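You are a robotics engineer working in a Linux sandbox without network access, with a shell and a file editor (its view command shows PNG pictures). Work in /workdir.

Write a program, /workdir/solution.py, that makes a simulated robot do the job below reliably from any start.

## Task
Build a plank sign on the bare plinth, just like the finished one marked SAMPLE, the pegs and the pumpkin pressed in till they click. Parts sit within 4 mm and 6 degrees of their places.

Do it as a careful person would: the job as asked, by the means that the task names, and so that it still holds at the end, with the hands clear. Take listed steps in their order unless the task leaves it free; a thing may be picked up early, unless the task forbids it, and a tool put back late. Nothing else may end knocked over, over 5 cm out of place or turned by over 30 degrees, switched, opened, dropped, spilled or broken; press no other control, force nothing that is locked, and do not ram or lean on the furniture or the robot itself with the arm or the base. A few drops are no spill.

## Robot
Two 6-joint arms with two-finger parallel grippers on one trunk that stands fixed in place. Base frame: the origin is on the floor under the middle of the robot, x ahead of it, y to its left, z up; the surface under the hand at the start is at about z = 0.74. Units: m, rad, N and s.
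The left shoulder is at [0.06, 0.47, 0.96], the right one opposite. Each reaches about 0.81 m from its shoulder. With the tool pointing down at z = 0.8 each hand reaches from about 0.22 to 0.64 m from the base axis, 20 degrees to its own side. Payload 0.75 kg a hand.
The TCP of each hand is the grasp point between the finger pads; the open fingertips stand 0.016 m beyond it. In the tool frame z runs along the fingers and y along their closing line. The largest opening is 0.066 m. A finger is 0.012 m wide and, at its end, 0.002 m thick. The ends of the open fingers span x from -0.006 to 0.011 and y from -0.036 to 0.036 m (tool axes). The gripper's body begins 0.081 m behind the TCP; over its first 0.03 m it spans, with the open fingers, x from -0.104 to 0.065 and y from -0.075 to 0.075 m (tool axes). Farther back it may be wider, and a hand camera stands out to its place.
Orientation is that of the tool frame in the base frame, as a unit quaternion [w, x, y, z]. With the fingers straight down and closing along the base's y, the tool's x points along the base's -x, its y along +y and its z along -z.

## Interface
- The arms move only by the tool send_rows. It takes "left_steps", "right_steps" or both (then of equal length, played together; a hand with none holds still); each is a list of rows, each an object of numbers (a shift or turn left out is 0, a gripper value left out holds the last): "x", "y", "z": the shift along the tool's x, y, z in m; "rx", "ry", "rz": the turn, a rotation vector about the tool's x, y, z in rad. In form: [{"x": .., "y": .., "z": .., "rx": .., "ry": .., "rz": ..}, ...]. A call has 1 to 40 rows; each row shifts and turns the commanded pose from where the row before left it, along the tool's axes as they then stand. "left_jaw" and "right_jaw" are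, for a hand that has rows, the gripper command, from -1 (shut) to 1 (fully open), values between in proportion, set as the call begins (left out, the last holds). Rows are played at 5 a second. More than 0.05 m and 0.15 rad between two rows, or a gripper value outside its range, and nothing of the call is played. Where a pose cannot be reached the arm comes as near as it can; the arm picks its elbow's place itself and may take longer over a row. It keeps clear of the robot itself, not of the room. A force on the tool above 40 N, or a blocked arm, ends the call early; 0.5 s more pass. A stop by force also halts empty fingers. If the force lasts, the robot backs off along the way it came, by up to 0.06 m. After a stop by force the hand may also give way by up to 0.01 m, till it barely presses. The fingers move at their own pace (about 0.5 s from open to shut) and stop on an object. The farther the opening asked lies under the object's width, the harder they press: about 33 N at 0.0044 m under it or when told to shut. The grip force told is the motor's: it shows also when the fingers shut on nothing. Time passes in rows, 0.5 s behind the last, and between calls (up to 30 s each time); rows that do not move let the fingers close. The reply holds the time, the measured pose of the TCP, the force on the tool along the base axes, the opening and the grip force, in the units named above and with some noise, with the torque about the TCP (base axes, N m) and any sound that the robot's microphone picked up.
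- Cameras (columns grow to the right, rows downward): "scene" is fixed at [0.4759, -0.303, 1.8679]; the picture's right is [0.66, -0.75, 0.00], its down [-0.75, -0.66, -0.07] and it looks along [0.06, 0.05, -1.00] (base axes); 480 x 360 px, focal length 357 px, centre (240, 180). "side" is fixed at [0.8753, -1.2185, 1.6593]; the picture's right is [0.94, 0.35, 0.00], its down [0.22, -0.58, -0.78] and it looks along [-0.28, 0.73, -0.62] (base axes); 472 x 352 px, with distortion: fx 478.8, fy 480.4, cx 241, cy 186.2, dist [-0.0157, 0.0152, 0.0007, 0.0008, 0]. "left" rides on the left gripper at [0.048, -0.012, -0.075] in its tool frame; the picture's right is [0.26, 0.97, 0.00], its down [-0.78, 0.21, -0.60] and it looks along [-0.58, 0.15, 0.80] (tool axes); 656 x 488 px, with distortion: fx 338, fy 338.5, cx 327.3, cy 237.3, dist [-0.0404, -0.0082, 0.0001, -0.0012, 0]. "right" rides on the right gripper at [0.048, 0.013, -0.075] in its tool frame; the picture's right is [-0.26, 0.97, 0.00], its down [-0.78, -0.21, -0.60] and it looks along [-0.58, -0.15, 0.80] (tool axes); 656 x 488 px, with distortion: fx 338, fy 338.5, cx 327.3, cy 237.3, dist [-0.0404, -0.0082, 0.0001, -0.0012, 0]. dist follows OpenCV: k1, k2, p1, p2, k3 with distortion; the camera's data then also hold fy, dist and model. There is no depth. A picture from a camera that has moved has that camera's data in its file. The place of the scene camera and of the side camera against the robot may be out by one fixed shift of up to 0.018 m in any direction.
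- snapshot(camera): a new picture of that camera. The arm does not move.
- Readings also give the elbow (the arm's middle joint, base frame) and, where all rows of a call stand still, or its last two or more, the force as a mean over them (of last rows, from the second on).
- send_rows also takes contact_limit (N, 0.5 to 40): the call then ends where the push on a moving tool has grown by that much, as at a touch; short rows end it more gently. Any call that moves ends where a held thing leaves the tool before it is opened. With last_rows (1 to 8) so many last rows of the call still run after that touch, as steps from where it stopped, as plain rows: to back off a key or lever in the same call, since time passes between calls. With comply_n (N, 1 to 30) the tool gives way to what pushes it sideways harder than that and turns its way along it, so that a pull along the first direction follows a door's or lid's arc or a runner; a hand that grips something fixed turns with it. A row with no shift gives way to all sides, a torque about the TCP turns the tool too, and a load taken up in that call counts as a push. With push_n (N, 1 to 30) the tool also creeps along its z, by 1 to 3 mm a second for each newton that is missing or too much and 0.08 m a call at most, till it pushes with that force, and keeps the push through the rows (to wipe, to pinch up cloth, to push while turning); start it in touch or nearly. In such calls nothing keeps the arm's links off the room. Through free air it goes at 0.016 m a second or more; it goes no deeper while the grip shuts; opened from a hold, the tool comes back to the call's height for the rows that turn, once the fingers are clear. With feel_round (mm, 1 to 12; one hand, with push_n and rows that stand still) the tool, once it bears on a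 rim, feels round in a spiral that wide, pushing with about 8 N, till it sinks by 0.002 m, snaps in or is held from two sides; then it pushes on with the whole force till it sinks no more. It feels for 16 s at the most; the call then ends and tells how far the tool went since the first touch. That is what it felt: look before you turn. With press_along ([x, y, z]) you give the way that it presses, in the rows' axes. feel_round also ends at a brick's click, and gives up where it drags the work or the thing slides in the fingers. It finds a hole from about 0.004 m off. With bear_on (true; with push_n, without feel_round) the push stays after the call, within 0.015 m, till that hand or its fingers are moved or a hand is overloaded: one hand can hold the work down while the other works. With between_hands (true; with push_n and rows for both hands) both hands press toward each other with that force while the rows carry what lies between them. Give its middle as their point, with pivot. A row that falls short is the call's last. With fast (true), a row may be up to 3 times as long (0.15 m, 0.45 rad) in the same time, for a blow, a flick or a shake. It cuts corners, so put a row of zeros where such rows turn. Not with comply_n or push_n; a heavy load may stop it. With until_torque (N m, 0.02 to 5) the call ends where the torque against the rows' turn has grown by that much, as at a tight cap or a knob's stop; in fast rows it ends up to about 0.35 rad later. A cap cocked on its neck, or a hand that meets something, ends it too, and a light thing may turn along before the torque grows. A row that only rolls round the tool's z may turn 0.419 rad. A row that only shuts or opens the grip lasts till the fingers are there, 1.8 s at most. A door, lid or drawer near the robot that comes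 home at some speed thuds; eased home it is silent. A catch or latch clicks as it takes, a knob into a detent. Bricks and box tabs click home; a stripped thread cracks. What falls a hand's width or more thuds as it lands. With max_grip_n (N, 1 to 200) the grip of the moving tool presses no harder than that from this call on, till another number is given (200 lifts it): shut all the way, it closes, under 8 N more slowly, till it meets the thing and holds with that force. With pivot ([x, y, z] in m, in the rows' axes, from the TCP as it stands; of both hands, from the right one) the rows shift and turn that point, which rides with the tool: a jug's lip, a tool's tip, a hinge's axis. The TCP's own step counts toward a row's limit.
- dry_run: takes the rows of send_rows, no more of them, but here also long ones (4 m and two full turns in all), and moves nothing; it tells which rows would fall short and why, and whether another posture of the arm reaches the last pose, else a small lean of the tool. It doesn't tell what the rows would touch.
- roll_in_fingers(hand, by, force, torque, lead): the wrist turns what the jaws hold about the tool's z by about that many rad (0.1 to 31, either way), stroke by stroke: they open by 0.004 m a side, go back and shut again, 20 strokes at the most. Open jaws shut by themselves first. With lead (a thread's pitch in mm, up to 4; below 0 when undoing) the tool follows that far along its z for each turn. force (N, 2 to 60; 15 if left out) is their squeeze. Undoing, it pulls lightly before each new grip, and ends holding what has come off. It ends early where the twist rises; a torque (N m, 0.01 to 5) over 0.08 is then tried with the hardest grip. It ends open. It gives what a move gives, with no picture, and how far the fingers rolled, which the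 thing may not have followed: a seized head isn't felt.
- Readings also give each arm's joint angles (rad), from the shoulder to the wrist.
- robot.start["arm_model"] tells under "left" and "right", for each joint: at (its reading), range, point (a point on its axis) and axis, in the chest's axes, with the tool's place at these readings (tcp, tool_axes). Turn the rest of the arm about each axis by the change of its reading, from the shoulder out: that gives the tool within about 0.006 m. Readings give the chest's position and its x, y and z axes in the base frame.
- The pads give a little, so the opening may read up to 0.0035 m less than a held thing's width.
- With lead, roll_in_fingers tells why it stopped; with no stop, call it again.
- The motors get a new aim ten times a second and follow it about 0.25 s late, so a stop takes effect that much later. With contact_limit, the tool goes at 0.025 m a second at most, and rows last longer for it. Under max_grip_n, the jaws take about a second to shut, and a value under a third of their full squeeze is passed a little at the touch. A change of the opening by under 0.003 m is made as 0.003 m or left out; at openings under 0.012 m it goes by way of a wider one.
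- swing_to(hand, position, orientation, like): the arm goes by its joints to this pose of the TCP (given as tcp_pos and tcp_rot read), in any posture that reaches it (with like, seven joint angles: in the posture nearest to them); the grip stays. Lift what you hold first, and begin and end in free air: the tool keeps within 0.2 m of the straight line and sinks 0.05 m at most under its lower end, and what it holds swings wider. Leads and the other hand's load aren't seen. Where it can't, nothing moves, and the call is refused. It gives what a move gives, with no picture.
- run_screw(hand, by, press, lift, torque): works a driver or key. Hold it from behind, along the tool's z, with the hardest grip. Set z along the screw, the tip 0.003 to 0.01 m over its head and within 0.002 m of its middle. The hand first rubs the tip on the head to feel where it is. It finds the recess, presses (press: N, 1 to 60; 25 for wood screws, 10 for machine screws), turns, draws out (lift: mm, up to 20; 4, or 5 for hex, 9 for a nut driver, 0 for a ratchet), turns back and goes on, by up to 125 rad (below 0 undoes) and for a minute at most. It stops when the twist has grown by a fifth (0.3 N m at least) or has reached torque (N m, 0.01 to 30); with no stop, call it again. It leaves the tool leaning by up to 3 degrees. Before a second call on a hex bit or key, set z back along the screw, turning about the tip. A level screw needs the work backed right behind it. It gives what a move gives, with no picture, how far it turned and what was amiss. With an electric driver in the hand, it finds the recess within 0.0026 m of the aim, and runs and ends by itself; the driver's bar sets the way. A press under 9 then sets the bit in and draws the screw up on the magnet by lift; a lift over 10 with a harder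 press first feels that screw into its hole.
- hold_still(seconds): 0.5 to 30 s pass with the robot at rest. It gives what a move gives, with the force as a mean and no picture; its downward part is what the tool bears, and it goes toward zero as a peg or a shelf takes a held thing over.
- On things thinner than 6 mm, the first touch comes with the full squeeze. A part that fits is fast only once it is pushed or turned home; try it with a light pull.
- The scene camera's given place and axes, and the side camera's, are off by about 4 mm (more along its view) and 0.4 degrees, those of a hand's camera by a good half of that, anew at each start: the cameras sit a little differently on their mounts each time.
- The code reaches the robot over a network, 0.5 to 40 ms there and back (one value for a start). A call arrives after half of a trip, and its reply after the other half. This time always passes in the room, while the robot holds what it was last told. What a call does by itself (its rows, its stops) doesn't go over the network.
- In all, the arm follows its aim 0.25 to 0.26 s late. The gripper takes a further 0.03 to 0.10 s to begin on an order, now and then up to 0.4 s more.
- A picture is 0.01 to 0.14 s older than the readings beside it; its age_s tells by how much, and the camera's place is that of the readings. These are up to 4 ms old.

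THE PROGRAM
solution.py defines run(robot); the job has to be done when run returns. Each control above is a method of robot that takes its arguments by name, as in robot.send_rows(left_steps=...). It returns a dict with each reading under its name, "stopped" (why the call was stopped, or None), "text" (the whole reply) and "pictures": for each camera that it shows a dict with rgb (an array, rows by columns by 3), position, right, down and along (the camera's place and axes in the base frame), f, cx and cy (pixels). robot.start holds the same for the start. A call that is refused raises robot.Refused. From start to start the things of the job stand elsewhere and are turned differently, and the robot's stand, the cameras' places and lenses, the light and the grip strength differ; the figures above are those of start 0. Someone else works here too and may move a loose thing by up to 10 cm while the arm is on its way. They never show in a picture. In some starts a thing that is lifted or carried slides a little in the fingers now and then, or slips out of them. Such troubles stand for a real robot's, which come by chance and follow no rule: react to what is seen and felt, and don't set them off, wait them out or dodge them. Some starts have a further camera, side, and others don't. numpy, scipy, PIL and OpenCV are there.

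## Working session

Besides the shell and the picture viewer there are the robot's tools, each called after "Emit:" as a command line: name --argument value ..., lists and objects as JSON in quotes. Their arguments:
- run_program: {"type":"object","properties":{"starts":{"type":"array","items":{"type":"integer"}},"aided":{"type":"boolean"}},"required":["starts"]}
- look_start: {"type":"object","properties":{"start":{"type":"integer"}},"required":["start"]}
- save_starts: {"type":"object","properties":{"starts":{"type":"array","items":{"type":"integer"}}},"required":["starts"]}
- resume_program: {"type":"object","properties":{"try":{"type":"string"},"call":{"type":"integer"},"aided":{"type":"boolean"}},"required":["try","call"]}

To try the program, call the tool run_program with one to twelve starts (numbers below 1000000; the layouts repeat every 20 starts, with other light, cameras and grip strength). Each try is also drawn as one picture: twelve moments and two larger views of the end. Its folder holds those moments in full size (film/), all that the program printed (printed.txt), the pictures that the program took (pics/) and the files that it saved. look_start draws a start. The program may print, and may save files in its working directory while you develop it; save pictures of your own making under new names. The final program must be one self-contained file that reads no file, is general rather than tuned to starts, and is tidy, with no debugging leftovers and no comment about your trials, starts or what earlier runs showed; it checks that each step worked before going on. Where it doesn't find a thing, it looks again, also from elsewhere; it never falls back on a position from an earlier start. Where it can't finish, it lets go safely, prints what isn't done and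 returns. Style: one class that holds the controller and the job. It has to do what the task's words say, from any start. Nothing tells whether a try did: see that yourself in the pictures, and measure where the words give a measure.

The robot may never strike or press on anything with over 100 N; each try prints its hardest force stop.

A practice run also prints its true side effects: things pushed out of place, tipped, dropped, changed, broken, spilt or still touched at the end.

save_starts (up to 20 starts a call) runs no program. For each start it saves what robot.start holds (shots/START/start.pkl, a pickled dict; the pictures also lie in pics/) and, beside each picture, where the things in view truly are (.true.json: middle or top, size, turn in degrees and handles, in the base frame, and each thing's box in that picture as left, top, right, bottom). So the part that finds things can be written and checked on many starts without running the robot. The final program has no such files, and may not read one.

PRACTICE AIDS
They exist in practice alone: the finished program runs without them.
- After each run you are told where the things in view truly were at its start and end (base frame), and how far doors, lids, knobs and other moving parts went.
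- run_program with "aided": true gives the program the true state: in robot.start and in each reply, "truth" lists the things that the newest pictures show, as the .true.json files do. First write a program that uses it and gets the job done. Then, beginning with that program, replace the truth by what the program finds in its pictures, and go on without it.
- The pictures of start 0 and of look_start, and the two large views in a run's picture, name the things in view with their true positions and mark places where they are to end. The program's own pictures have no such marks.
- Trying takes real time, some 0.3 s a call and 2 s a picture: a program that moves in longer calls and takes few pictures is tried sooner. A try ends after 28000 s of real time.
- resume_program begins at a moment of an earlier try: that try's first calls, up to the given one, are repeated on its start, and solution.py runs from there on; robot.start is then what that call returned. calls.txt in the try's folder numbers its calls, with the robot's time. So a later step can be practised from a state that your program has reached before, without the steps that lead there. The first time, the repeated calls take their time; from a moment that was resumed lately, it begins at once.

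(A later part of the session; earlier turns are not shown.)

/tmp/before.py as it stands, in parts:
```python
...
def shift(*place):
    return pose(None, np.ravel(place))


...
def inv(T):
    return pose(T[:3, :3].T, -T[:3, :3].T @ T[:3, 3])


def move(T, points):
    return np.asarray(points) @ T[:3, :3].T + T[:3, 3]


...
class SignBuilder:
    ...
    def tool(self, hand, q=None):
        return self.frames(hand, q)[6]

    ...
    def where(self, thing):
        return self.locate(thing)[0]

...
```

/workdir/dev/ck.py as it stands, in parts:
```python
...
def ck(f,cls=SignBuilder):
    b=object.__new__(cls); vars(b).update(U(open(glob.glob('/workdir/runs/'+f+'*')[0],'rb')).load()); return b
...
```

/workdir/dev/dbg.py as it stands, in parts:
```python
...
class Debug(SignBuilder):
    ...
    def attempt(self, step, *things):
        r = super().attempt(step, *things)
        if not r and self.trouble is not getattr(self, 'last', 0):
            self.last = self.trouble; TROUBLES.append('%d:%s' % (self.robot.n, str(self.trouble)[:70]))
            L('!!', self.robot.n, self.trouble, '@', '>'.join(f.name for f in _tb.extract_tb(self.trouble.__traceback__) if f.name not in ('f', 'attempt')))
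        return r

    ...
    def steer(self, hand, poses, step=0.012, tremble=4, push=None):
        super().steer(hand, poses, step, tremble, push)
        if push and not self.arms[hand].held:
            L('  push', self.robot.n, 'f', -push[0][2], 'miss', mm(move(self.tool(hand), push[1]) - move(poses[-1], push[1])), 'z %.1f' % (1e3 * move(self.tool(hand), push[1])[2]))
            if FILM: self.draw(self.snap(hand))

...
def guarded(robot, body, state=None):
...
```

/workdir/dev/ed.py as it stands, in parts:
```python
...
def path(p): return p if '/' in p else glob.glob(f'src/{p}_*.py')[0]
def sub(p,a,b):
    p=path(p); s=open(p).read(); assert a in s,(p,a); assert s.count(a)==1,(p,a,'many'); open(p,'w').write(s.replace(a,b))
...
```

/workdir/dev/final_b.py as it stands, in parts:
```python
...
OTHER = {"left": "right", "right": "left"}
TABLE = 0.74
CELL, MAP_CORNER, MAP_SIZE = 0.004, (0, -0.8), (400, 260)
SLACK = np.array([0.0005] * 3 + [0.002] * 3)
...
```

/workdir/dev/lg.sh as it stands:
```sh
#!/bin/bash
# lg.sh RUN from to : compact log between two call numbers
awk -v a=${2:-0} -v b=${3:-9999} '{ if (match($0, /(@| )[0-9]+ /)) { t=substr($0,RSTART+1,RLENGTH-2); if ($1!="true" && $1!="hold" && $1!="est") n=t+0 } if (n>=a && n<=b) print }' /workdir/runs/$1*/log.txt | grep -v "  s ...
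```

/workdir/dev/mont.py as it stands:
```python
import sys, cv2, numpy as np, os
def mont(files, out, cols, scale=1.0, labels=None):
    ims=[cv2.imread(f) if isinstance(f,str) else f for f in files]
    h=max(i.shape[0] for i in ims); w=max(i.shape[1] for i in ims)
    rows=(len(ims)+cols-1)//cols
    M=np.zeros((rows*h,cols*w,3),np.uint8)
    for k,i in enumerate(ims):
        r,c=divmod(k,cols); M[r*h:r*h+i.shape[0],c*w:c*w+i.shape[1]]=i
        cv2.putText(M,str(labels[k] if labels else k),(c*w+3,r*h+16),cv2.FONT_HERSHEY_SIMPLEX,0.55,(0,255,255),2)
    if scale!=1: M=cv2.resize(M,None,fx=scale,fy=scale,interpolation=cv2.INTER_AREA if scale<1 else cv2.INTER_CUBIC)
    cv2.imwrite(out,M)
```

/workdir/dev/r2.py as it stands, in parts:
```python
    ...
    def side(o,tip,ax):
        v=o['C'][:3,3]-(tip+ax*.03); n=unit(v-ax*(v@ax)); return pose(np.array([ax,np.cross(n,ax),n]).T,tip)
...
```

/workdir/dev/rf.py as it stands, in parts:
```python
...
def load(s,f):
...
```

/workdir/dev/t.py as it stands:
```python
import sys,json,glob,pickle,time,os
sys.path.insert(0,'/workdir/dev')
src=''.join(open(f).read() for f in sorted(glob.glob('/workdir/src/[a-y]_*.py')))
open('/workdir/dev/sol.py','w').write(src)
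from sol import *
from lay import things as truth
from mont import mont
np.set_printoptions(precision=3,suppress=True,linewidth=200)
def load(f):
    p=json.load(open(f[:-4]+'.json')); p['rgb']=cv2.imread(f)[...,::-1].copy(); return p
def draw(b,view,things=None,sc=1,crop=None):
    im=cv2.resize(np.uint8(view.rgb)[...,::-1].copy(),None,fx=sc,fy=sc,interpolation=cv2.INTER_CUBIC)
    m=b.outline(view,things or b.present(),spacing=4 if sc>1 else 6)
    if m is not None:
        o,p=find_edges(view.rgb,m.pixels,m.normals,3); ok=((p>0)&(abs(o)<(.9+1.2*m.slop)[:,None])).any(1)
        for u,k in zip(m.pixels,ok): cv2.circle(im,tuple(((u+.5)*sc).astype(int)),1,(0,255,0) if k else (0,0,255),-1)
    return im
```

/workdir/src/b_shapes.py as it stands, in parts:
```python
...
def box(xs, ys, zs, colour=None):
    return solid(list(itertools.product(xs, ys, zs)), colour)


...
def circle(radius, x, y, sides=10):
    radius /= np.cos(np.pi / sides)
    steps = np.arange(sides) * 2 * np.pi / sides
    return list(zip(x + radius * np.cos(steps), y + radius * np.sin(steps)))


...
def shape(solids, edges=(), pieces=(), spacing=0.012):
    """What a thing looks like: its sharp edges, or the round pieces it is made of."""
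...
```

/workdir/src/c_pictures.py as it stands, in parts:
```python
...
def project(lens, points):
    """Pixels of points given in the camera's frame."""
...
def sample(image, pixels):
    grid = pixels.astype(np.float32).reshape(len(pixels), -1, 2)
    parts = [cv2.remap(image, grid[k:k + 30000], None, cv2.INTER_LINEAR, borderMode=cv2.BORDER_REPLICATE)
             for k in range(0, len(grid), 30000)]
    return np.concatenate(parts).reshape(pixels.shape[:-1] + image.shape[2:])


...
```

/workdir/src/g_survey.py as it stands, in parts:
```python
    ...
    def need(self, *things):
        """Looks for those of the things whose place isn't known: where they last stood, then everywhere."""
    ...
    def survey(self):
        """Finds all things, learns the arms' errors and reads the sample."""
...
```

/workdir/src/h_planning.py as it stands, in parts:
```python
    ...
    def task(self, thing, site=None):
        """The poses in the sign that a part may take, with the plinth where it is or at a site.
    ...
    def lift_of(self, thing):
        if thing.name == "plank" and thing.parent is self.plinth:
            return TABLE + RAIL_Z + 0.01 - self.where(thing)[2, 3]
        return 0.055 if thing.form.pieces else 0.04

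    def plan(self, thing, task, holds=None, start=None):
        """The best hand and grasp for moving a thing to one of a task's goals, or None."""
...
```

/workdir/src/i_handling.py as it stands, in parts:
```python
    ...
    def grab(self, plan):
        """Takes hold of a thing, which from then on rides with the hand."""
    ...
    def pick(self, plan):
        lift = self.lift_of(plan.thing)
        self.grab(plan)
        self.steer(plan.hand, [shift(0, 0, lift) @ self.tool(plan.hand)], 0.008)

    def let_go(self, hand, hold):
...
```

```bash
cd /workdir; ls runs/071_start307/pics | grep scene.png | tr '\n' ' '; cat > dev/t30.py <<'EOF'
import json,sys,cv2,numpy as np,glob
ims=[]
for f in sys.argv[1:]:
    im=cv2.imread(f); c=json.load(open(f.replace('.png','.json')))
    P=np.array(c['position']);R=np.array([c['right'],c['down'],c['along']])
    S=3
    im=cv2.resize(im,None,fx=S,fy=S,interpolation=cv2.INTER_CUBIC)
    im=np.uint8(255*(im/255)**0.6)
    def pr(p):
        q=R@(np.array(p)-P); return np.array([c['f']*q[0]/q[2]+c['cx']+.5,c['f']*q[1]/q[2]+c['cy']+.5])*S
    for (x,z,col) in ((0.19,0.84,(0,0,255)),(0.19,0.74,(0,255,0)),(0.14,0.74,(255,255,0))):
        for y in np.arange(-0.3,0.3,0.04): cv2.circle(im,tuple(np.int32(pr((x,y,z)))),1,col,-1)
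    m=np.int32(pr((0.22,0,0.74)))
    im=cv2.copyMakeBorder(im,300,300,300,300,0)
    ims.append(im[m[1]+300-220:m[1]+300+220,m[0]+300-200:m[0]+300+200])
cv2.imwrite('/workdir/dev/a.png',np.hstack(ims))
EOF
python3 dev/t30.py $(ls runs/071_start307/pics/*scene.png | sed -n 4p) $(ls runs/071_start310/pics/*scene.png | sed -n 2p) $(ls runs/071_start302/pics/*scene.png | sed -n 2p); python3 - <<'EOF'
import pickle,glob
for f in sorted(glob.glob('/workdir/shots/*/start.pkl'),key=lambda f:int(f.split('/')[-2]))[:20]:
    s=pickle.load(open(f,'rb')); print(f.split('/')[-2], s['chest position'], s['arm_model']['left']['point'][0])
EOF
```

```text
000_scene.png 006_scene.png 076_scene.png 183_scene.png 224_scene.png 311_scene.png 419_scene.png 506_scene.png 0 [-0.0001, -0.0001, 0.9599] [0.06, 0.47, -0.0481]
1 [0.0, 0.0, 0.9598] [0.06, 0.47, -0.0481]
2 [0.0, -0.0002, 0.96] [0.06, 0.47, -0.0481]
3 [0.0001, -0.0001, 0.9599] [0.06, 0.47, -0.048]
4 [0.0, 0.0001, 0.96] [0.06, 0.47, -0.048]
5 [-0.0002, 0.0, 0.9599] [0.06, 0.47, -0.048]
6 [0.0, -0.0003, 0.9599] [0.06, 0.47, -0.0481]
7 [-0.0, 0.0, 0.9599] [0.06, 0.47, -0.048]
8 [0.0001, 0.0001, 0.9598] [0.06, 0.47, -0.0481]
9 [0.0, -0.0003, 0.9601] [0.06, 0.47, -0.048]
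10 [-0.0001, 0.0, 0.96] [0.06, 0.47, -0.0481]
11 [0.0001, 0.0001, 0.96] [0.06, 0.47, -0.048]
12 [-0.0, -0.0, 0.96] [0.06, 0.47, -0.0481]
13 [0.0001, 0.0001, 0.9601] [0.06, 0.47, -0.048]
14 [0.0001, -0.0001, 0.9601] [0.06, 0.47, -0.048]
15 [0.0001, 0.0, 0.9599] [0.06, 0.47, -0.048]
16 [0.0001, -0.0, 0.9602] [0.06, 0.47, -0.0481]
17 [-0.0003, -0.0, 0.9602] [0.06, 0.47, -0.048]
18 [0.0001, -0.0, 0.9601] [0.06, 0.47, -0.048]
19 [-0.0, -0.0002, 0.9599] [0.06, 0.47, -0.048]
```

View /workdir/dev/a.png

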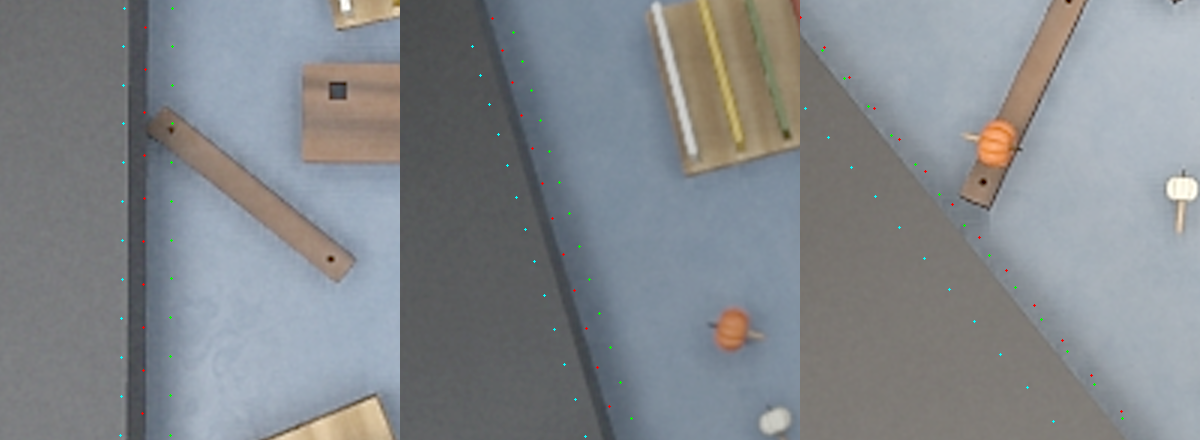

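```bash
cd /workdir; grep -n "RAIL = \|RAIL_HALF\|PEG_X =" src/b_shapes.py | head; python3 - <<'EOF'
import cv2,glob,numpy as np
fs=sorted(glob.glob('/workdir/shots/*/pics/*side.png'))[:6]
print(fs)
ims=[np.uint8(255*(cv2.imread(f)/255)**0.6) for f in fs]
ims=[cv2.resize(i,(472,352)) for i in ims]
cv2.imwrite('/workdir/dev/a.png',np.vstack([np.hstack(ims[:3]),np.hstack(ims[3:6])]))
EOF
```

```text
98:RAIL_HALF, PEG_X, POST_HOLE, PUMPKIN_AT = 0.008, 0.104, -0.004, (0.085, -0.026)
99:RAIL_Z = PLINTH_TOP + POST_TOP + RAIL_HALF
117:RAIL = shape([block(0.125, 0.016, -RAIL_HALF, RAIL_HALF, DARK)],
118:             prism(oblong(0.125, 0.016), -RAIL_HALF, RAIL_HALF)
120:                for edge in rim(circle(0.00375, x, 0), up * RAIL_HALF, up * Z)])
133:                block(0.125, 0.016, RAIL_Z - RAIL_HALF, RAIL_Z + RAIL_HALF, DARK, y=SOCKET_Y),
138:               + [block(0.013, 0.013, RAIL_Z + RAIL_HALF, 0.248, CREAM, x, SOCKET_Y) for x in (-PEG_X, PEG_X)],
140:               + prism(oblong(0.125, 0.016, y=SOCKET_Y), RAIL_Z - RAIL_HALF, RAIL_Z + RAIL_HALF)
142:                  prism(oblong(POST_HALF, POST_HALF, x, SOCKET_Y), PLINTH_TOP, RAIL_Z - RAIL_HALF)[2::3]])
['/workdir/shots/0/pics/000_side.png', '/workdir/shots/1/pics/000_side.png', '/workdir/shots/10/pics/000_side.png', '/workdir/shots/11/pics/000_side.png', '/workdir/shots/12/pics/000_side.png', '/workdir/shots/13/pics/000_side.png']
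```

View /workdir/dev/a.png

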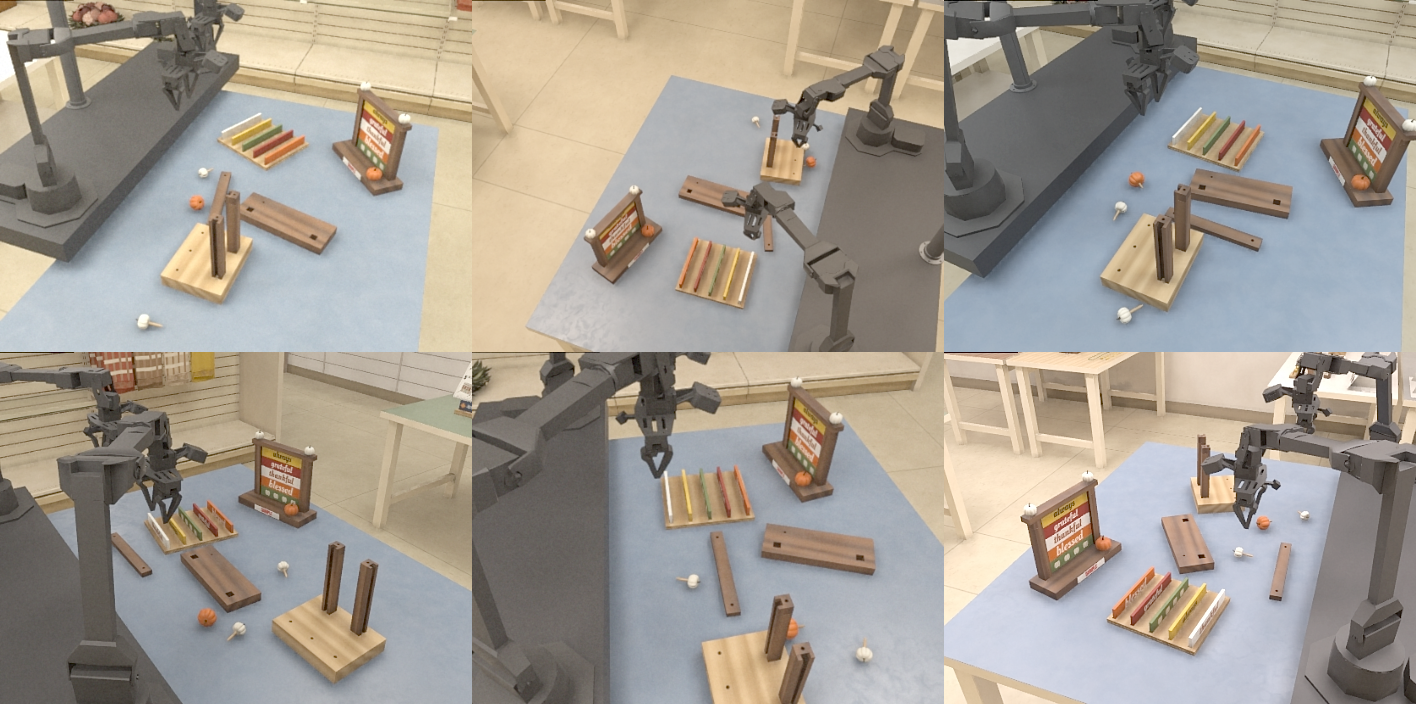

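```bash
cd /workdir; awk '$2>1250 && $2<1520' runs/071_start307/calls.txt | awk '{printf "%s:%s:%s ", $1,$2,substr($4,1,4)}'; echo; ls runs/071_start307/film; python3 - <<'EOF'
import cv2,glob,numpy as np
fs=[f for f in sorted(glob.glob('/workdir/runs/071_start307/pics/*.png')) if 395<=int(f.split('/')[-1][:3])<=510]
print([f.split('/')[-1][:-4] for f in fs])
EOF
```

```text
394:1250.2:send 395:1250.2:snap 396:1254.2:send 397:1254.2:snap 398:1257.5:send 399:1257.5:snap 400:1265.6:send 401:1265.6:snap 402:1269.7:send 403:1269.7:snap 404:1274.1:send 405:1274.1:snap 406:1286.1:send 407:1286.1:snap 408:1288.2:send 409:1288.3:snap 410:1292.9:send 411:1292.9:snap 412:1301.6:send 413:1301.7:snap 414:1308.5:send 415:1308.5:snap 416:1312.9:send 417:1312.9:snap 418:1316.3:send 419:1316.3:snap 420:1325.5:send 421:1325.5:snap 422:1332.2:send 423:1332.2:snap 424:1341.4:send 425:1342.1:send 426:1342.2:snap 427:1350.9:send 428:1350.9:snap 429:1358.7:send 430:1358.8:snap 431:1362.0:send 432:1362.0:snap 433:1365.5:send 434:1365.5:snap 435:1379.5:send 436:1384.9:send 437:1384.9:snap 438:1386.1:send 439:1387.3:send 440:1390.2:send 441:1392.7:send 442:1395.5:send 443:1397.8:send 444:1400.1:send 445:1402.9:send 446:1404.0:send 447:1408.2:send 448:1409.1:send 449:1411.2:send 450:1414.8:send 451:1415.9:send 452:1415.9:snap 453:1425.6:send 454:1425.7:snap 455:1432.6:send 456:1432.6:snap 457:1437.3:send 458:1437.3:snap 459:1445.3:send 460:1445.3:snap 461:1446.5:send 462:1447.7:send 463:1450.4:send 464:1453.1:send 465:1454.2:send 466:1456.4:send 467:1460.5:send 468:1462.4:send 469:1472.9:send 470:1472.9:snap 471:1484.0:send 472:1486.5:send 473:1486.5:snap 474:1489.1:send 475:1491.5:send 476:1493.8:send 477:1495.3:send 478:1495.3:snap 479:1497.4:send 480:1498.9:send 481:1499.0:snap 482:1501.1:send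 483:1502.2:send 484:1502.3:snap 485:1503.5:send 486:1505.9:send 487:1505.9:snap 488:1509.9:send 489:1511.0:send 490:1511.1:snap 491:1512.2:send 492:1513.4:send 493:1516.5:send 494:1519.4:send 
00_0s.png
01_66s.png
02_134s.png
03_195s.png
04_328s.png
05_498s.png
06_743s.png
07_959s.png
08_1186s.png
09_1386s.png
10_1665s.png
11_1978s.png
['396_left', '399_left', '401_left', '403_left', '405_left', '407_left', '409_left', '411_left', '413_left', '415_left', '417_left', '419_scene', '421_left', '423_left', '425_left', '427_left', '429_left', '431_left', '433_right', '435_right', '438_right', '440_right', '442_right', '445_left', '447_left', '449_left', '451_right', '453_right', '455_right', '457_right', '459_left', '461_left', '463_left', '465_right', '467_right', '470_right', '472_right', '474_right', '477_right', '479_right', '481_left', '483_left', '485_left', '488_left', '504_left', '506_scene', '508_right', '510_right']
```

```bash
cd /workdir; cat runs/071_start307/pics/506_scene.json | head -c 600; echo; ls runs/071_start307/pics/*.png | tail -45 | xargs -n1 basename | tr '\n' ' '; python3 - <<'EOF'
import sys; sys.path.insert(0,'/workdir/dev')
from mont import mont
import glob
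d='/workdir/runs/071_start307/pics/'
fs=[glob.glob(d+f'{n:03d}_*.png')[0] for n in (76,419,481,483,485,488,504,506,508,510)]+['/workdir/runs/071_start307/film/09_1386s.png','/workdir/runs/071_start307/film/10_1665s.png']
import cv2,numpy as np
ims=[cv2.putText(cv2.resize(cv2.imread(f),(360,270)),f.split('/')[-1],(4,14),0,0.5,(0,255,255)) for f in fs]
cv2.imwrite('/workdir/dev/a.png',np.vstack([np.hstack(ims[i:i+4]) for i in (0,4,8)]))
EOF
```

```text
{"position": [0.4523, -0.0116, 1.7753], "right": [0.9994, 0.0, 0.0336], "down": [0.0008, -0.9997, -0.0226], "along": [0.0336, 0.0226, -0.9992], "f": 331.6, "cx": 240.0, "cy": 180.0, "age_s": 0.039}
488_left.png 504_left.png 506_scene.png 508_right.png 510_right.png 512_right.png 522_left.png 525_left.png 530_left.png 533_left.png 537_left.png 540_left.png 543_right.png 553_left.png 555_left.png 560_left.png 563_left.png 566_left.png 569_right.png 586_right.png 598_left.png 600_left.png 602_left.png 607_left.png 616_left.png 627_right.png 630_right.png 635_right.png 638_right.png 643_left.png 654_right.png 658_right.png 663_right.png 666_left.png 677_right.png 682_right.png 687_right.png 690_left.png 700_right.png 703_right.png 708_right.png 711_left.png 721_right.png 725_right.png 730_right.png 
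```

View /workdir/dev/a.png

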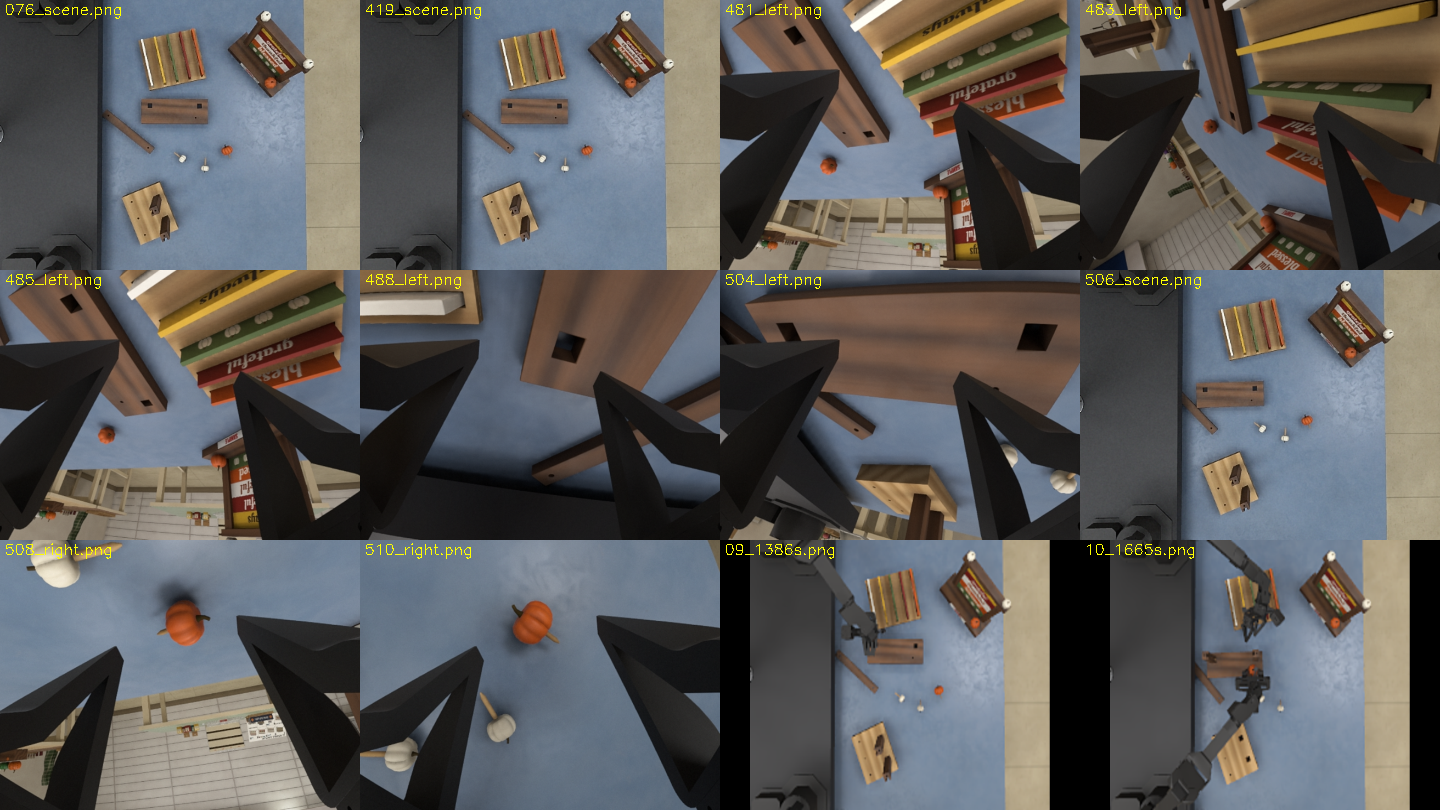

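```bash
cd /workdir; cat dev/ck.py; cat dev/mksol.sh; ls runs/070_start267/*.pkl | head -5; cat dev/x12.py; sed -n 1,200p dev/dbg.py | grep -n "def " 
```

```text
from t import *
import sol
FORMS={k:v for k,v in vars(sol).items() if isinstance(v,Record) and hasattr(v,'cloud')}
class U(pickle.Unpickler):
    def persistent_load(s,k): return FORMS[k]
def ck(f,cls=SignBuilder):
    b=object.__new__(cls); vars(b).update(U(open(glob.glob('/workdir/runs/'+f+'*')[0],'rb')).load()); return b
def mm(v): return np.round(np.asarray(v) * 1e3, 1)
cd /workdir; cat src/[a-z]_*.py > /tmp/sol.py
python - <<'EOF'
s=open('/tmp/sol.py').read()
s=s.replace("""        mark, T = max(tried, key=lambda option: option[0], default=(0, None))
""","""        mark, T = max(tried, key=lambda option: option[0], default=(0, None))
        MARKS.append('%.2f/%.2f' % (mark, max([m for m, U in tried if np.linalg.norm(U[:3, 3] - T[:3, 3]) > .025 or abs(np.sin(yaw_of(U) - yaw_of(T))) > .15 or thing.name not in ('rail', 'plank rack') and np.cos(yaw_of(U) - yaw_of(T)) < 0], default=0)))
""")
open('/tmp/sol.py','w').write(s+'\nMARKS=[]\n')
EOF
runs/070_start267/ck_043_draw_near.pkl
runs/070_start267/ck_057_drag.pkl
runs/070_start267/ck_072_mount_pumpkin.pkl
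runs/070_start267/ck_079_mount_post.pkl
runs/070_start267/ck_105_mount_post.pkl

class D2(Debug):
    def steer(self, hand, poses, step=0.012, tremble=4, push=None):
        super().steer(hand, poses, step, tremble, push)
        a = self.arms[hand]
        L('   st', self.robot.n, 'tool err', err(poses[-1], self.tool(hand)), 'dq', np.round(mm(a.q - self.solve(hand, poses[-1]))), 'q', a.q[:3], self.reading['text'][-150:] if 'reach' in self.reading['text'] else '')
def body(b):
    t = b.pumpkin if not b.pumpkin.seated else max(b.pegs, key=lambda p: b.middle(p)[0])
    for k in range(5):
        def once():
            b.need(t); T0 = b.where(t)
            b.rename(t, turn(np.arctan2(*b.where(t)[2, 1::-1]) * Z))
            task = b.parking(t, [b.where(b.plinth)], sink=.003); t.tries = 2
            plan = b.plan(t, task, rough_grasps(t.form, b.where(t)))
            if plan is None: raise Trouble('no plan')
            b.grab(plan); T0 = b.where(t); b.steer(plan.hand, [shift(0, 0, .02) @ b.tool(plan.hand)], .008)
            b.guide(t, [shift(0, 0, .002) @ T0]); b.release(t, T0, TUMBLE); print('ok', end=' ')
        if not b.attempt(once): b.attempt(b.recover, 'right')
def run(robot):
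    global Debug
    Debug = D2
    guarded(robot, body, '/workdir/runs/057_start207/ck_128_mount_pumpkin.pkl')
10:def L(*a):
15:    def persistent_id(self, o):
21:    def persistent_load(self, k):
26:    def __init__(s, robot):
29:    def __getattr__(s, name):
30:        def call(**k):
41:def mm(v): return np.round(np.asarray(v) * 1e3, 1)
42:def err(A, B):
47:    def __init__(self, robot, state=None):
56:    def save(self, name):
61:    def draw(self, view, things=None):
68:    def study(self, view):
79:    def attempt(self, step, *things):
86:    def state(self, hand):
90:    def guide(self, thing, poses, step=0.004, force=0, point=(0, 0, 0), **k):
99:    def settle(self, hand, T, *a, **k):
104:    def steer(self, hand, poses, step=0.012, tremble=4, push=None):
110:    def jaws(self, hand, width):
114:    def watch(self, thing, partners, points, goal, within):
119:    def take_hold(self, plan):
125:    def mount(self, thing):
130:    def true_sign(self, things=None):
142:    def nearest_goal(self, thing):
151:def traced(name, show=None):
152:    def f(self, *a, **k):
174:def guarded(robot, body, state=None):
```

```bash
cd /workdir; sh dev/mksol.sh; cd dev; cat > t31.py <<'EOF'
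from ck import *
import cv2
rows={'low':[], 'top':[]}
for run in sorted(glob.glob('/workdir/runs/070_*')+glob.glob('/workdir/runs/063_*')):
    f=sorted(glob.glob(run+'/ck_*.pkl'))[2]
    b=ck(f[len('/workdir/runs/'):])
    im=cv2.imread(sorted(glob.glob(run+'/pics/*_scene.png'))[1]).astype(np.float32)
    C=b.scene.value; lens=b.lenses['scene']
    xs=np.arange(0.08,0.24,0.0005)
    prof=np.median([sample(im,project(lens,move(inv(C),np.c_[xs,np.full(len(xs),y),np.full(len(xs),0.74)]))) for y in np.arange(-0.2,0.2,0.02)],0)
    blue=prof[:,0]/prof[:,2]; lum=prof.sum(1)
    d=np.gradient(cv2.GaussianBlur(blue[:,None],(0,0),2)[:,0]); k=d.argmax()
    dl=np.gradient(cv2.GaussianBlur(lum[:,None],(0,0),2)[:,0]); j=dl[:k].argmin()
    print(run[-3:],C[:3,3].round(3),xs[k].round(4),xs[j].round(4),dl[j].round(1))
    rows['low'].append((C[0,3],C[2,3],xs[k]))
    if dl[j]<-0.8 and C[0,3]>0.3: rows['top'].append((C[0,3],C[2,3],xs[j]))
for key,r in rows.items():
    r=np.array(r); 
    for nm,rr in (('front',r[r[:,0]>0.22]),('behind',r[r[:,0]<0.16])):
        if len(rr)<2: continue
        s=(rr[:,0]-rr[:,2])/(rr[:,1]-0.74)
        sol_,res,_,_=np.linalg.lstsq(np.c_[np.ones(len(s)),-s],rr[:,2],rcond=None)
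        print(key,nm,len(rr),'x',sol_[0].round(4),'z',(0.74+sol_[1]).round(4),np.sqrt(res/len(s)))
EOF
python3 t31.py
```

```text
225 [ 0.537 -0.259  1.744] 0.165 0.1415 -15.1
227 [ 0.67  -0.255  1.713] 0.155 0.12 -23.6
228 [ 0.247 -0.449  1.848] 0.169 0.167 -0.6
231 [ 0.201 -0.124  2.11 ] 0.1725 0.169 -2.9
232 [ 0.27  -0.384  1.762] 0.172 0.169 -4.3
234 [0.143 0.047 1.814] 0.1765 0.1455 -0.4
236 [ 0.185 -0.156  1.826] 0.176 0.1375 -0.4
237 [0.127 0.263 2.131] 0.1825 0.133 -1.0
238 [ 0.35  -0.058  1.815] 0.1695 0.162 -11.1
247 [ 0.513 -0.265  1.719] 0.1525 0.1305 -16.0
248 [ 0.348 -0.407  1.774] 0.168 0.158 -5.4
256 [0.146 0.107 2.194] 0.183 0.1765 -0.5
260 [ 0.606 -0.481  1.825] 0.1615 0.138 -11.7
261 [ 0.728 -0.191  1.864] 0.158 0.1275 -13.6
262 [ 0.29  -0.153  1.764] 0.175 0.1715 -10.8
263 [ 0.372 -0.402  1.742] 0.1705 0.1615 -5.4
264 [ 0.295 -0.181  1.908] 0.168 0.1645 -8.4
266 [ 0.538 -0.39   1.83 ] 0.1665 0.147 -4.7
267 [ 0.217 -0.101  2.088] 0.1665 0.1655 -4.3
269 [ 0.489 -0.295  1.794] 0.1625 0.1435 -13.1
270 [ 0.386 -0.288  1.821] 0.172 0.162 -7.3
273 [0.244 0.178 1.84 ] 0.1755 0.1735 -8.5
276 [ 0.215 -0.381  2.133] 0.1795 0.175 -1.1
279 [ 0.121 -0.079  1.798] 0.178 0.116 -0.4
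low front 16 x 0.1758 z 0.7777 [0.003]
low behind 4 x 0.1834 z 0.6499 [0.003]
top front 11 x 0.1806 z 0.8447 [0.004]
```

```bash
cd /workdir; sed -n '/^PLATFORM/,/^def rough_grasps/p' src/b_shapes.py; sed -n 45,60p dev/dbg.py; sed -n 148,200p dev/dbg.py
```

```text
PLATFORM = shape([box((-0.4, 0.19), (-0.9, 0.9), (0.7, 0.84))], spacing=1)
ROOM = shape([box((-0.4, 1.5), (-1.2, 1.2), (0.5, TABLE))] + PLATFORM.solids, spacing=1)
BOARD = shape([block(SOCKET_X + POST_HALF, POST_HALF, 0, RAIL_Z, y=SOCKET_Y)], spacing=0.02)
MIRROR = np.diag([1.0, -1, 1, 1])


def planes_of(placed):
    """The planes, in the base frame, of shapes given with their poses."""
    return np.vstack([form.planes @ inv(T) for form, T in placed])


def heights(points, planes):
    """How far each point lies over each plane of each body."""
    rows = np.float32(planes.reshape(-1, 4))
    return (np.float32(points) @ rows[:, :3].T + rows[:, 3]).reshape(len(points), -1, FACES)


def gap(form, T, planes):
    """How near a shape comes to any of the bodies, up to 0.1 m."""
    points = move(T, form.cloud)
    middle = (points.min(0) + points.max(0)) / 2
    near = heights(middle[None], planes)[0].max(1) < np.linalg.norm(np.ptp(points, axis=0)) / 2 + 0.06
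    return min(0.1, heights(points, planes[near]).max(2).min()) if near.any() else 0.1


def grasp(point, closing, approach, tilt, depth, width, cost):
    """A tool pose that pinches a point, depth behind the fingertips, tilted about the closing line.

    Its ways are the tool poses, each with a cost, from which shutting the fingers leads to it.
    """
    axes = turn(tilt * closing)[:3, :3] @ np.c_[np.cross(closing, approach), closing, approach]
    pinch = np.array([0.0035, 0, 0.016 - depth])
    T = pose(axes, point) @ shift(-pinch)
    return Record(T=T, pinch=pinch, width=width, gape=np.clip(width + SPARE, 0.028, OPENING),
                  ways=T[None], costs=np.array([cost]))


def degrees(limit, step):
    return np.radians(np.arange(-limit, limit + 1, step))


def grasps(form):
    """The ways to take hold of a thing, in its own frame."""
    both, found = (1, -1), []
    if form.pieces:
        for tilt, depth in itertools.product(degrees(140, 10), (0.0105, 0.008, 0.0055)):
            found.append(grasp(0.002 * abs(np.sin(tilt)) * Z, Y, -Z, tilt, depth, 2 * form.radius,
                               0.9 * abs(tilt) + 0.15 * (tilt < 0) + 1.25 - 120 * depth))
    elif form is POST:
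        for closing, tilt, height in itertools.product((Y, -Y, X, -X), degrees(90, 15), (0.166, 0.125, 0.085)):
            for depth, cost in ((0.016, 0), (0.006, 1.5))[:1 + (abs(tilt) > 0.7)]:
                found.append(grasp(height * Z, closing, -Z, tilt, depth, 2 * POST_HALF,
                                   cost + 0.3 * abs(closing[0]) + 4 * height))
    elif form is PLANK:
        for side, tilt, x in itertools.product(both, degrees(30, 10), (0, -0.015, 0.015, -0.03, 0.03)):
            found.append(grasp((x, 0, 0.026), side * Y, -Z, tilt, 0.01, 0.008, 1.5 * abs(tilt) + 20 * abs(x)))
    elif form is FACE_UP or form is FACE_DOWN:
        for side, tilt, x in itertools.product(both, degrees(50, 10), (0, -0.03, 0.03)):
            found.append(grasp((x, 0, PLANK_HIGH / 2), side * Z, -form.rests[0][2, :3], tilt,
                               (0.0012 - 0.0068 * abs(np.sin(tilt))) / np.cos(tilt), PLANK_HIGH,
                               abs(tilt) + 10 * abs(x)))
    elif form is RAIL:
        for side, up, tilt, x in itertools.product(both, both, degrees(45, 15), (0, -0.03, 0.03, -0.08, 0.08)):
            for closing, approach, width in ((Y, Z, 0.032), (Z, Y, 0.016)):
                found.append(grasp((x, 0, 0), side * closing, up * approach, tilt, 0.0035 - 0.004 * abs(tilt), width,
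                                   0.7 * abs(tilt) + 500 * x * x))
    elif form is PLINTH:
        for end, side, tilt in itertools.product(both, both, degrees(40, 10)):
            for closing, wall in ((end * X, 0.135 - SOCKET_X - SOCKET_HALF), (Y, 0.05 - SOCKET_Y - SOCKET_HALF)):
                point = np.array([end * SOCKET_X, SOCKET_Y, PLINTH_TOP - 0.002]) + closing * (SOCKET_HALF + wall / 2)
                point -= turn(tilt * side * closing)[:3, 2] * (0.007, 0.007, 0)
                found.append(grasp(point, side * closing, -Z, tilt, 0.005 - 0.005 * abs(tilt), wall, 1.5 * abs(tilt)))
    skews = degrees(0 if form is POST else 32, 4)
    for hold in found:
        points = move(inv(hold.T), form.cloud)
        hold.back = shift(0, 0, min(-0.04, points[np.abs(points[:, 0]) < 0.025, 2].min() - 0.022))
        if form.pieces:
            hold.ways = np.array([turn(roll * Z) @ hold.T for roll in degrees(180, 10)[1:]])
        else:
            hold.ways = np.array([hold.T @ turn(skew * X, hold.pinch) for skew in skews])
            hold.costs = hold.costs + 4 * np.abs(skews)
    return found


def rough_grasps(form, T):

class Debug(SignBuilder):
    def __init__(self, robot, state=None):
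        if state is None:
            super().__init__(Spy(robot))
        else:
            self.robot = Spy(robot); d = _U(open(state, 'rb')).load(); self.robot.n = d.pop('_n'); vars(self).update(d)
            self.take_in(robot.start)
            for a in self.arms.values():
                for k, v in dict(bias=np.zeros(6), give=np.zeros(6), gain=.9).items(): vars(a).setdefault(k, v)

    def save(self, name):
        d = {k: v for k, v in vars(self).items() if k not in ('robot', 'last')}; d['trouble'] = None; d['_n'] = self.robot.n
        d['reading'] = {k: v for k, v in d['reading'].items() if k != 'pictures'}
        with open('ck_%03d_%s.pkl' % (self.robot.n, name), 'wb') as f: _P(f).dump(d)

TROUBLES = []


def traced(name, show=None):
    def f(self, *a, **k):
        t0, n0 = _time.process_time(), self.robot.n
        names = [getattr(x, 'name', x) for x in a if isinstance(x, str) or hasattr(x, 'name')]
        L('>', name, *names, '@%d t=%.0f' % (n0, self.robot.t))
        if name in CHECKPOINTS: self.save(name)
        try:
            r = getattr(SignBuilder, name)(self, *a, **k)
        except Exception as e:
            L('!', name, repr(e)); raise
        if show: L('<', name, show(self, r, *a), 'cpu %.1f' % (_time.process_time() - t0))
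        return r
    if hasattr(SignBuilder, name): setattr(Debug, name, f)


CHECKPOINTS = ('drag', 'draw_near')
for _n in ('survey', 'search', 'sort_planks', 'find_groove', 'draw_near', 'draw_rack', 'drag', 'park', 'pick', 'recover', 'release', 'thumb'):
    traced(_n)
traced('find', lambda s, r, v, t, *a: (r, s.where(t)[:3, 3], round(np.degrees(yaw_of(s.where(t))))))
traced('orient'); traced('at_home', lambda s, r, t: r)
traced('fit_part', lambda s, r, v, t, *a: (r, s.where(t)[:3, 3], s.where(t)[:3, 2]))


def guarded(robot, body, state=None):
    t0 = _time.time(); b = Debug(robot, state)
    try:
        body(b)
    except Exception:
        L(' > '.join(f.name for f in _tb.extract_tb(__import__('sys').exc_info()[2])[2:]), _tb.format_exc().split('\n')[-4:]); print(_tb.format_exc().split('\n')[-2][:200])
    b.save('end'); print(TROUBLES[:12])
    print('calls', b.robot.n, 'sim %.0f real %.0f cpu %.0f' % (b.robot.t, _time.time() - t0, _time.process_time()))
    open('log.txt', 'w').write('\n'.join(_LOG) + '\n')
```

```bash
cd /workdir/dev; cat > e_.py <<'EOF'
from ed import *
sub('b', "PLATFORM = shape([box((-0.4, 0.19), (-0.9, 0.9), (0.7, 0.84))], spacing=1)", "PLATFORM = shape([box((-0.4, OVERHANG), (-0.9, 0.9), (0.775, 0.84))], spacing=1)")
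sub('a', "TABLE = 0.74\n", "TABLE, OVERHANG = 0.74, 0.19\n")
sub('i', '''        lift = self.lift_of(plan.thing)
        self.grab(plan)
        self.steer(plan.hand, [shift(0, 0, lift) @ self.tool(plan.hand)], 0.008)
''', '''        """Takes up a thing; what lies partly under the robot's platform is first drawn out."""
        thing, lift = plan.thing, self.lift_of(plan.thing)
        self.grab(plan)
        out = max(0, OVERHANG + 0.003 - move(self.where(thing), thing.form.cloud)[:, 0].min())
        steps = [(0, 0, 0.006), (out, 0, 0.006)] * int(out > 0) + [(out, 0, lift)]
        self.steer(plan.hand, [shift(step) @ self.tool(plan.hand) for step in steps], 0.008)
''')
EOF
python3 e_.py; cd ..; sed -n 66,80p runs/071_start307/calls.txt; sed -n 24,40p dev/dbg.py; grep -n "def snap" -A16 src/e_seeing.py | head -40; grep -n "def view_of" -A8 src/e_seeing.py
cat > dev/x13.py <<'EOF'

FILM = False
def fresh(robot):
    import pickle
    start = dict(pickle.load(open('/workdir/shots/7/start.pkl', 'rb')))
    start.update({k: v for k, v in robot.start.items() if k != 'pictures'})
    pics = {}
    for cam in ('scene', 'left', 'right'):
        r = robot.snapshot(camera=cam); pics[cam] = r['pictures'][cam]; start.update({k: v for k, v in r.items() if k != 'pictures'})
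    start['pictures'] = pics
    class Shim:
        def __getattr__(s, n): return getattr(robot, n)
    s = Shim(); s.start = start
    return s
def body(b):
    b.survey()
    b.attempt(b.persist, b.draw_near)
    b.need(b.rail)
    print(b.where(b.rail)[:3, 3], b.plan(b.rail, b.task(b.rail)) is not None)
def run(robot):
    guarded(fresh(robot), body)
EOF
bash dev/build.sh dev/x13.py
```

```text
66 226.3 s snapshot
67 230.3 s send_rows
68 230.4 s snapshot
69 234.0 s send_rows
70 234.0 s snapshot
71 241.9 s send_rows
72 241.9 s snapshot
73 245.9 s send_rows
74 246.0 s snapshot
75 249.0 s send_rows
76 249.0 s snapshot
77 256.2 s send_rows
78 256.3 s snapshot
79 263.2 s send_rows
80 263.3 s snapshot

class Spy:
    def __init__(s, robot):
        s.r, s.start, s.Refused, s.n, s.truth, s.t = robot, robot.start, robot.Refused, 0, {}, 0

    def __getattr__(s, name):
        def call(**k):
            s.n += 1
            r = getattr(s.r, name)(**k)
            s.t = r.get('time_s', s.t)
            if r.get('truth'): s.truth = r['truth']
            if r.get('stopped'): L('   STOP', s.n, r['stopped'])
            if r.get('heard'): L('   HEARD', s.n, r['heard'])
            return r
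        return call


3:    def snap(self, camera):
4-        return self.view_of(camera, self.robot.snapshot(camera=camera)["pictures"][camera])
5-
6-    def view_of(self, camera, picture):
7-        view = Record(camera=camera, lens=picture, rgb=np.float32(picture["rgb"]), edges={}, tint=None)
8-        if camera in HANDS:
9-            arm = self.arms[camera]
10-            self.note(camera, camera_pose(picture) @ inv(arm.camera))
11-            view.q, view.width = arm.q, arm.width
12-        return view
13-
14-    def outline(self, view, things, spacing=5):
15-        """Points on the things' visible edges, and how the unknowns move them in the picture.
16-
17-        The ends of a held post count for little: its tenon is easily mistaken for a socket's rim.
18-        """
19-        lens, (C, moves_eye), blinds, columns = view.lens, self.eye(view), self.blinds(view), []
--
53:    def snap_to_edges(self, view, marks):
54-        """The likely change of the unknowns that lays an outline on the picture's edges."""
55-        some = self.rng.permutation(len(marks.pixels))[:250]
56-        values, vectors = np.linalg.eigh(self.cov)
57-        root = vectors * np.sqrt(np.maximum(values, 0))
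58-        _, sizes, ways = np.linalg.svd(marks.across[some] @ root / np.sqrt(len(some)), full_matrices=False)
59-        if sizes[0] < 1.2:
60-            return np.zeros(len(self.cov))
61-        ways = root @ ways[sizes > 0.6].T
62-        flow, sizes = marks.flow[some] @ ways, sizes[sizes > 0.6]
63-        slant = np.round(np.arctan2(*marks.normals[some].T[::-1]) / np.pi * 8).astype(int) % 8
64-        best, spread = np.zeros(len(sizes)), np.ones(len(sizes))
65-        for blur in (6, 2) if sizes[0] > 6 else (2,):
66-            strength = self.edge_strength(view, blur)
67-
68-            def score(guesses):
69-                at = np.round(marks.pixels[some] + np.einsum("nij,mj->mni", flow, guesses)).astype(int)
6:    def view_of(self, camera, picture):
7-        view = Record(camera=camera, lens=picture, rgb=np.float32(picture["rgb"]), edges={}, tint=None)
8-        if camera in HANDS:
9-            arm = self.arms[camera]
10-            self.note(camera, camera_pose(picture) @ inv(arm.camera))
11-            view.q, view.width = arm.q, arm.width
12-        return view
13-
14-    def outline(self, view, things, spacing=5):
2666 solution.py
```

```bash
cd /workdir; sed -n 48,62p runs/071_start307/calls.txt; ls runs/071_start307/pics/*.png | head -40 | xargs -n1 basename | tr '\n' ' '
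```

```text
48 170.6 s send_rows
49 177.4 s send_rows
50 177.4 s snapshot
51 181.5 s send_rows
52 181.5 s snapshot
53 188.1 s send_rows
54 188.2 s snapshot
55 194.8 s send_rows
56 194.9 s snapshot
57 200.2 s send_rows
58 200.2 s snapshot
59 206.3 s send_rows
60 206.3 s snapshot
61 208.7 s send_rows
62 208.7 s snapshot
000_left.png 000_right.png 000_scene.png 000_side.png 006_scene.png 009_left.png 012_left.png 016_left.png 019_left.png 022_left.png 026_left.png 029_left.png 034_right.png 039_right.png 042_right.png 044_right.png 047_right.png 049_right.png 052_right.png 054_right.png 057_right.png 059_right.png 062_right.png 064_right.png 068_left.png 071_left.png 073_left.png 076_scene.png 078_left.png 081_left.png 083_left.png 086_right.png 088_right.png 091_right.png 093_right.png 095_right.png 098_right.png 100_right.png 102_right.png 105_left.png 
```

Emit:
resume_program --try "071_start307" --call 56 --aided true

```text
start 307: the program ran to its end; ended at 472 s after 99 calls; force stops 0; side effects: none; picture: runs/072_start307/film.png
truly, at the start (base frame, m): bare sign plinth middle [0.465, 0.094, 0.753], turned 0.0 degrees; grooved post middle [0.397, -0.252, 0.856], turned -158.0 degrees; grooved post middle [0.431, -0.336, 0.856], turned -68.0 degrees; green plank middle [0.456, 0.31, 0.764], turned -77.0 degrees; orange plank middle [0.558, 0.333, 0.764], turned -77.0 degrees; white plank middle [0.355, 0.288, 0.764], turned -77.0 degrees; red plank middle [0.507, 0.322, 0.764], turned -77.0 degrees; yellow plank middle [0.406, 0.299, 0.764], turned -77.0 degrees; sign cap rail middle [0.3, -0.066, 0.748], turned 140.0 degrees; cream pumpkin peg middle [0.59, -0.124, 0.754], turned 167.0 degrees; cream pumpkin peg middle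 [0.487, -0.09, 0.754], turned 167.0 degrees; orange wooden pumpkin middle [0.68, -0.07, 0.762], turned -65.0 degrees; post and peg rack middle [0.368, -0.313, 0.758], turned -68.0 degrees; plank rack middle [0.456, 0.31, 0.746], turned -77.0 degrees
truly, at the end (base frame, m): bare sign plinth middle [0.364, 0.039, 0.753], turned 2.0 degrees; grooved post middle [0.397, -0.252, 0.856], turned -158.0 degrees; grooved post middle [0.431, -0.336, 0.856], turned -68.0 degrees; green plank middle [0.456, 0.31, 0.764], turned -77.0 degrees; orange plank middle [0.558, 0.333, 0.764], turned -77.0 degrees; white plank middle [0.355, 0.288, 0.764], turned -77.0 degrees; red plank middle [0.507, 0.322, 0.764], turned -77.0 degrees; yellow plank middle [0.406, 0.299, 0.764], turned -77.0 degrees; sign cap rail middle [0.515, 0.51, 0.748], turned 180.0 degrees; cream pumpkin peg middle [0.59, -0.124, 0.754], turned 167.0 degrees; cream pumpkin peg middle [0.487, -0.09, 0.754], turned 167.0 degrees; orange wooden pumpkin middle [0.68, -0.07, 0.762], turned -65.0 degrees; plank rack middle [0.456, 0.31, 0.746], turned -77.0 degrees; post and peg rack middle [0.368, -0.313, 0.758], turned -68.0 degrees
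[0.51  0.509 0.748] True
['54:the left arm was stopped: stopped in row 5 (left hand): the held thing', '55:the rail is not where it should be']
calls 96 sim 472 real 322 cpu 42
```

```bash
cd /workdir; bash dev/lg.sh 072 0 100 | cut -c1-230 | grep -v "^ *study\|^ *view" | head -90
```

```text
> survey @0 t=0
> find plank rack @5 t=199
< find (True, array([0.457, 0.326, 0.74 ]), -77) cpu 2.4
> find sample @5 t=199
< find (True, array([0.815, 0.305, 0.74 ]), -48) cpu 1.7
> find post rack @5 t=199
< find (True, array([0.367, -0.298, 0.74 ]), -68) cpu 1.5
> find plinth @5 t=199
< find (True, array([0.464, 0.108, 0.74 ]), 0) cpu 0.6
> find rail @5 t=199
< find (True, array([0.277, 0.026, 0.748]), -39) cpu 1.0
> sort_planks @14 t=235
> find_groove post @29 t=289
> find_groove post @31 t=293
> search pumpkin @33 t=298
> fit_part pumpkin @38 t=312
< fit_part (True, array([0.67 , -0.064, 0.762]), array([-0.412, 0.903, 0.119])) cpu 2.0
> search peg @38 t=312
> fit_part peg @42 t=324
< fit_part (True, array([0.493, -0.099, 0.755]), array([0.811, -0.581, 0.077])) cpu 1.9
> search peg @42 t=324
> fit_part peg @46 t=335
< fit_part (True, array([0.584, -0.138, 0.756]), array([-0.088, -0.989, 0.118])) cpu 1.9
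> draw_near @46 t=335
> park rail @46 t=335
> pick @46 t=335
 hold left cost 1.6 at [0 0 0] z [0 0 -1] y [0 1 0] skew 0
 settle 51 tries 1 left 2.9
 settle 52 tries 1 left 1.6
 shut 53 w 31.1 grip 33.300
 STOP 54 stopped in row 5 (left hand): the held thing left the tool; the commanded pose is now the measured one
! pick Trouble('the left arm was stopped: stopped in row 5 (left hand): the held thing left the tool; the commanded pose is now the measured one')
! park Trouble('the left arm was stopped: stopped in row 5 (left hand): the held thing left the tool; the commanded pose is now the measured one')
! draw_near Trouble('the left arm was stopped: stopped in row 5 (left hand): the held thing left the tool; the commanded pose is now the measured one')
!! 54 the left arm was stopped: stopped in row 5 (left hand): the held thing left the tool; the commanded pose is now the measured one @ draw_near>park>pick>steer>steer>follow>send
> recover left @54 t=356
!! 55 the rail is not where it should be @ lose
> recover right @56 t=357
> draw_near @56 t=357
> at_home rail @56 t=357
< at_home False cpu 0.0
> search rail @59 t=371
> fit_part rail @66 t=393
< fit_part (True, array([0.284, 0.002, 0.748]), array([-0.001, -0.004, 1 ])) cpu 4.9
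> park rail @66 t=393
> pick @66 t=393
 hold left cost 1.6 at [0 0 0] z [0 0 -1] y [0 -1 0] skew 0
 settle 71 tries 1 left 1.9
 settle 72 tries 1 left 1.0
 shut 73 w 31.1 grip 32.500
 guide 76 f 0 miss [-0.1 -0.2 0.2] rot [0.2 -0 0.2] w 31.1
 settle 77 tries 1 left 1.7
 guide 78 f 1 miss [-0.5 -0.8 -0.3] rot [0.1 -0 -0.2] w 31.1
> release rail @78 t=430
> drag @80 t=433
 hold left cost 0.0 at [-100 40.8 24 ] z [0 0 -1] y [0 -1 0] skew 0
 settle 86 tries 1 left 0.6
 settle 87 tries 1 left 1.2
 push 88 f 3.000 miss [0.1 -0.9 -0.9] z 763.0
 shut 89 w 18.2 grip 33.000
 push 90 f 2.000 miss [2.4 0.6 0.1] z 763.5
```

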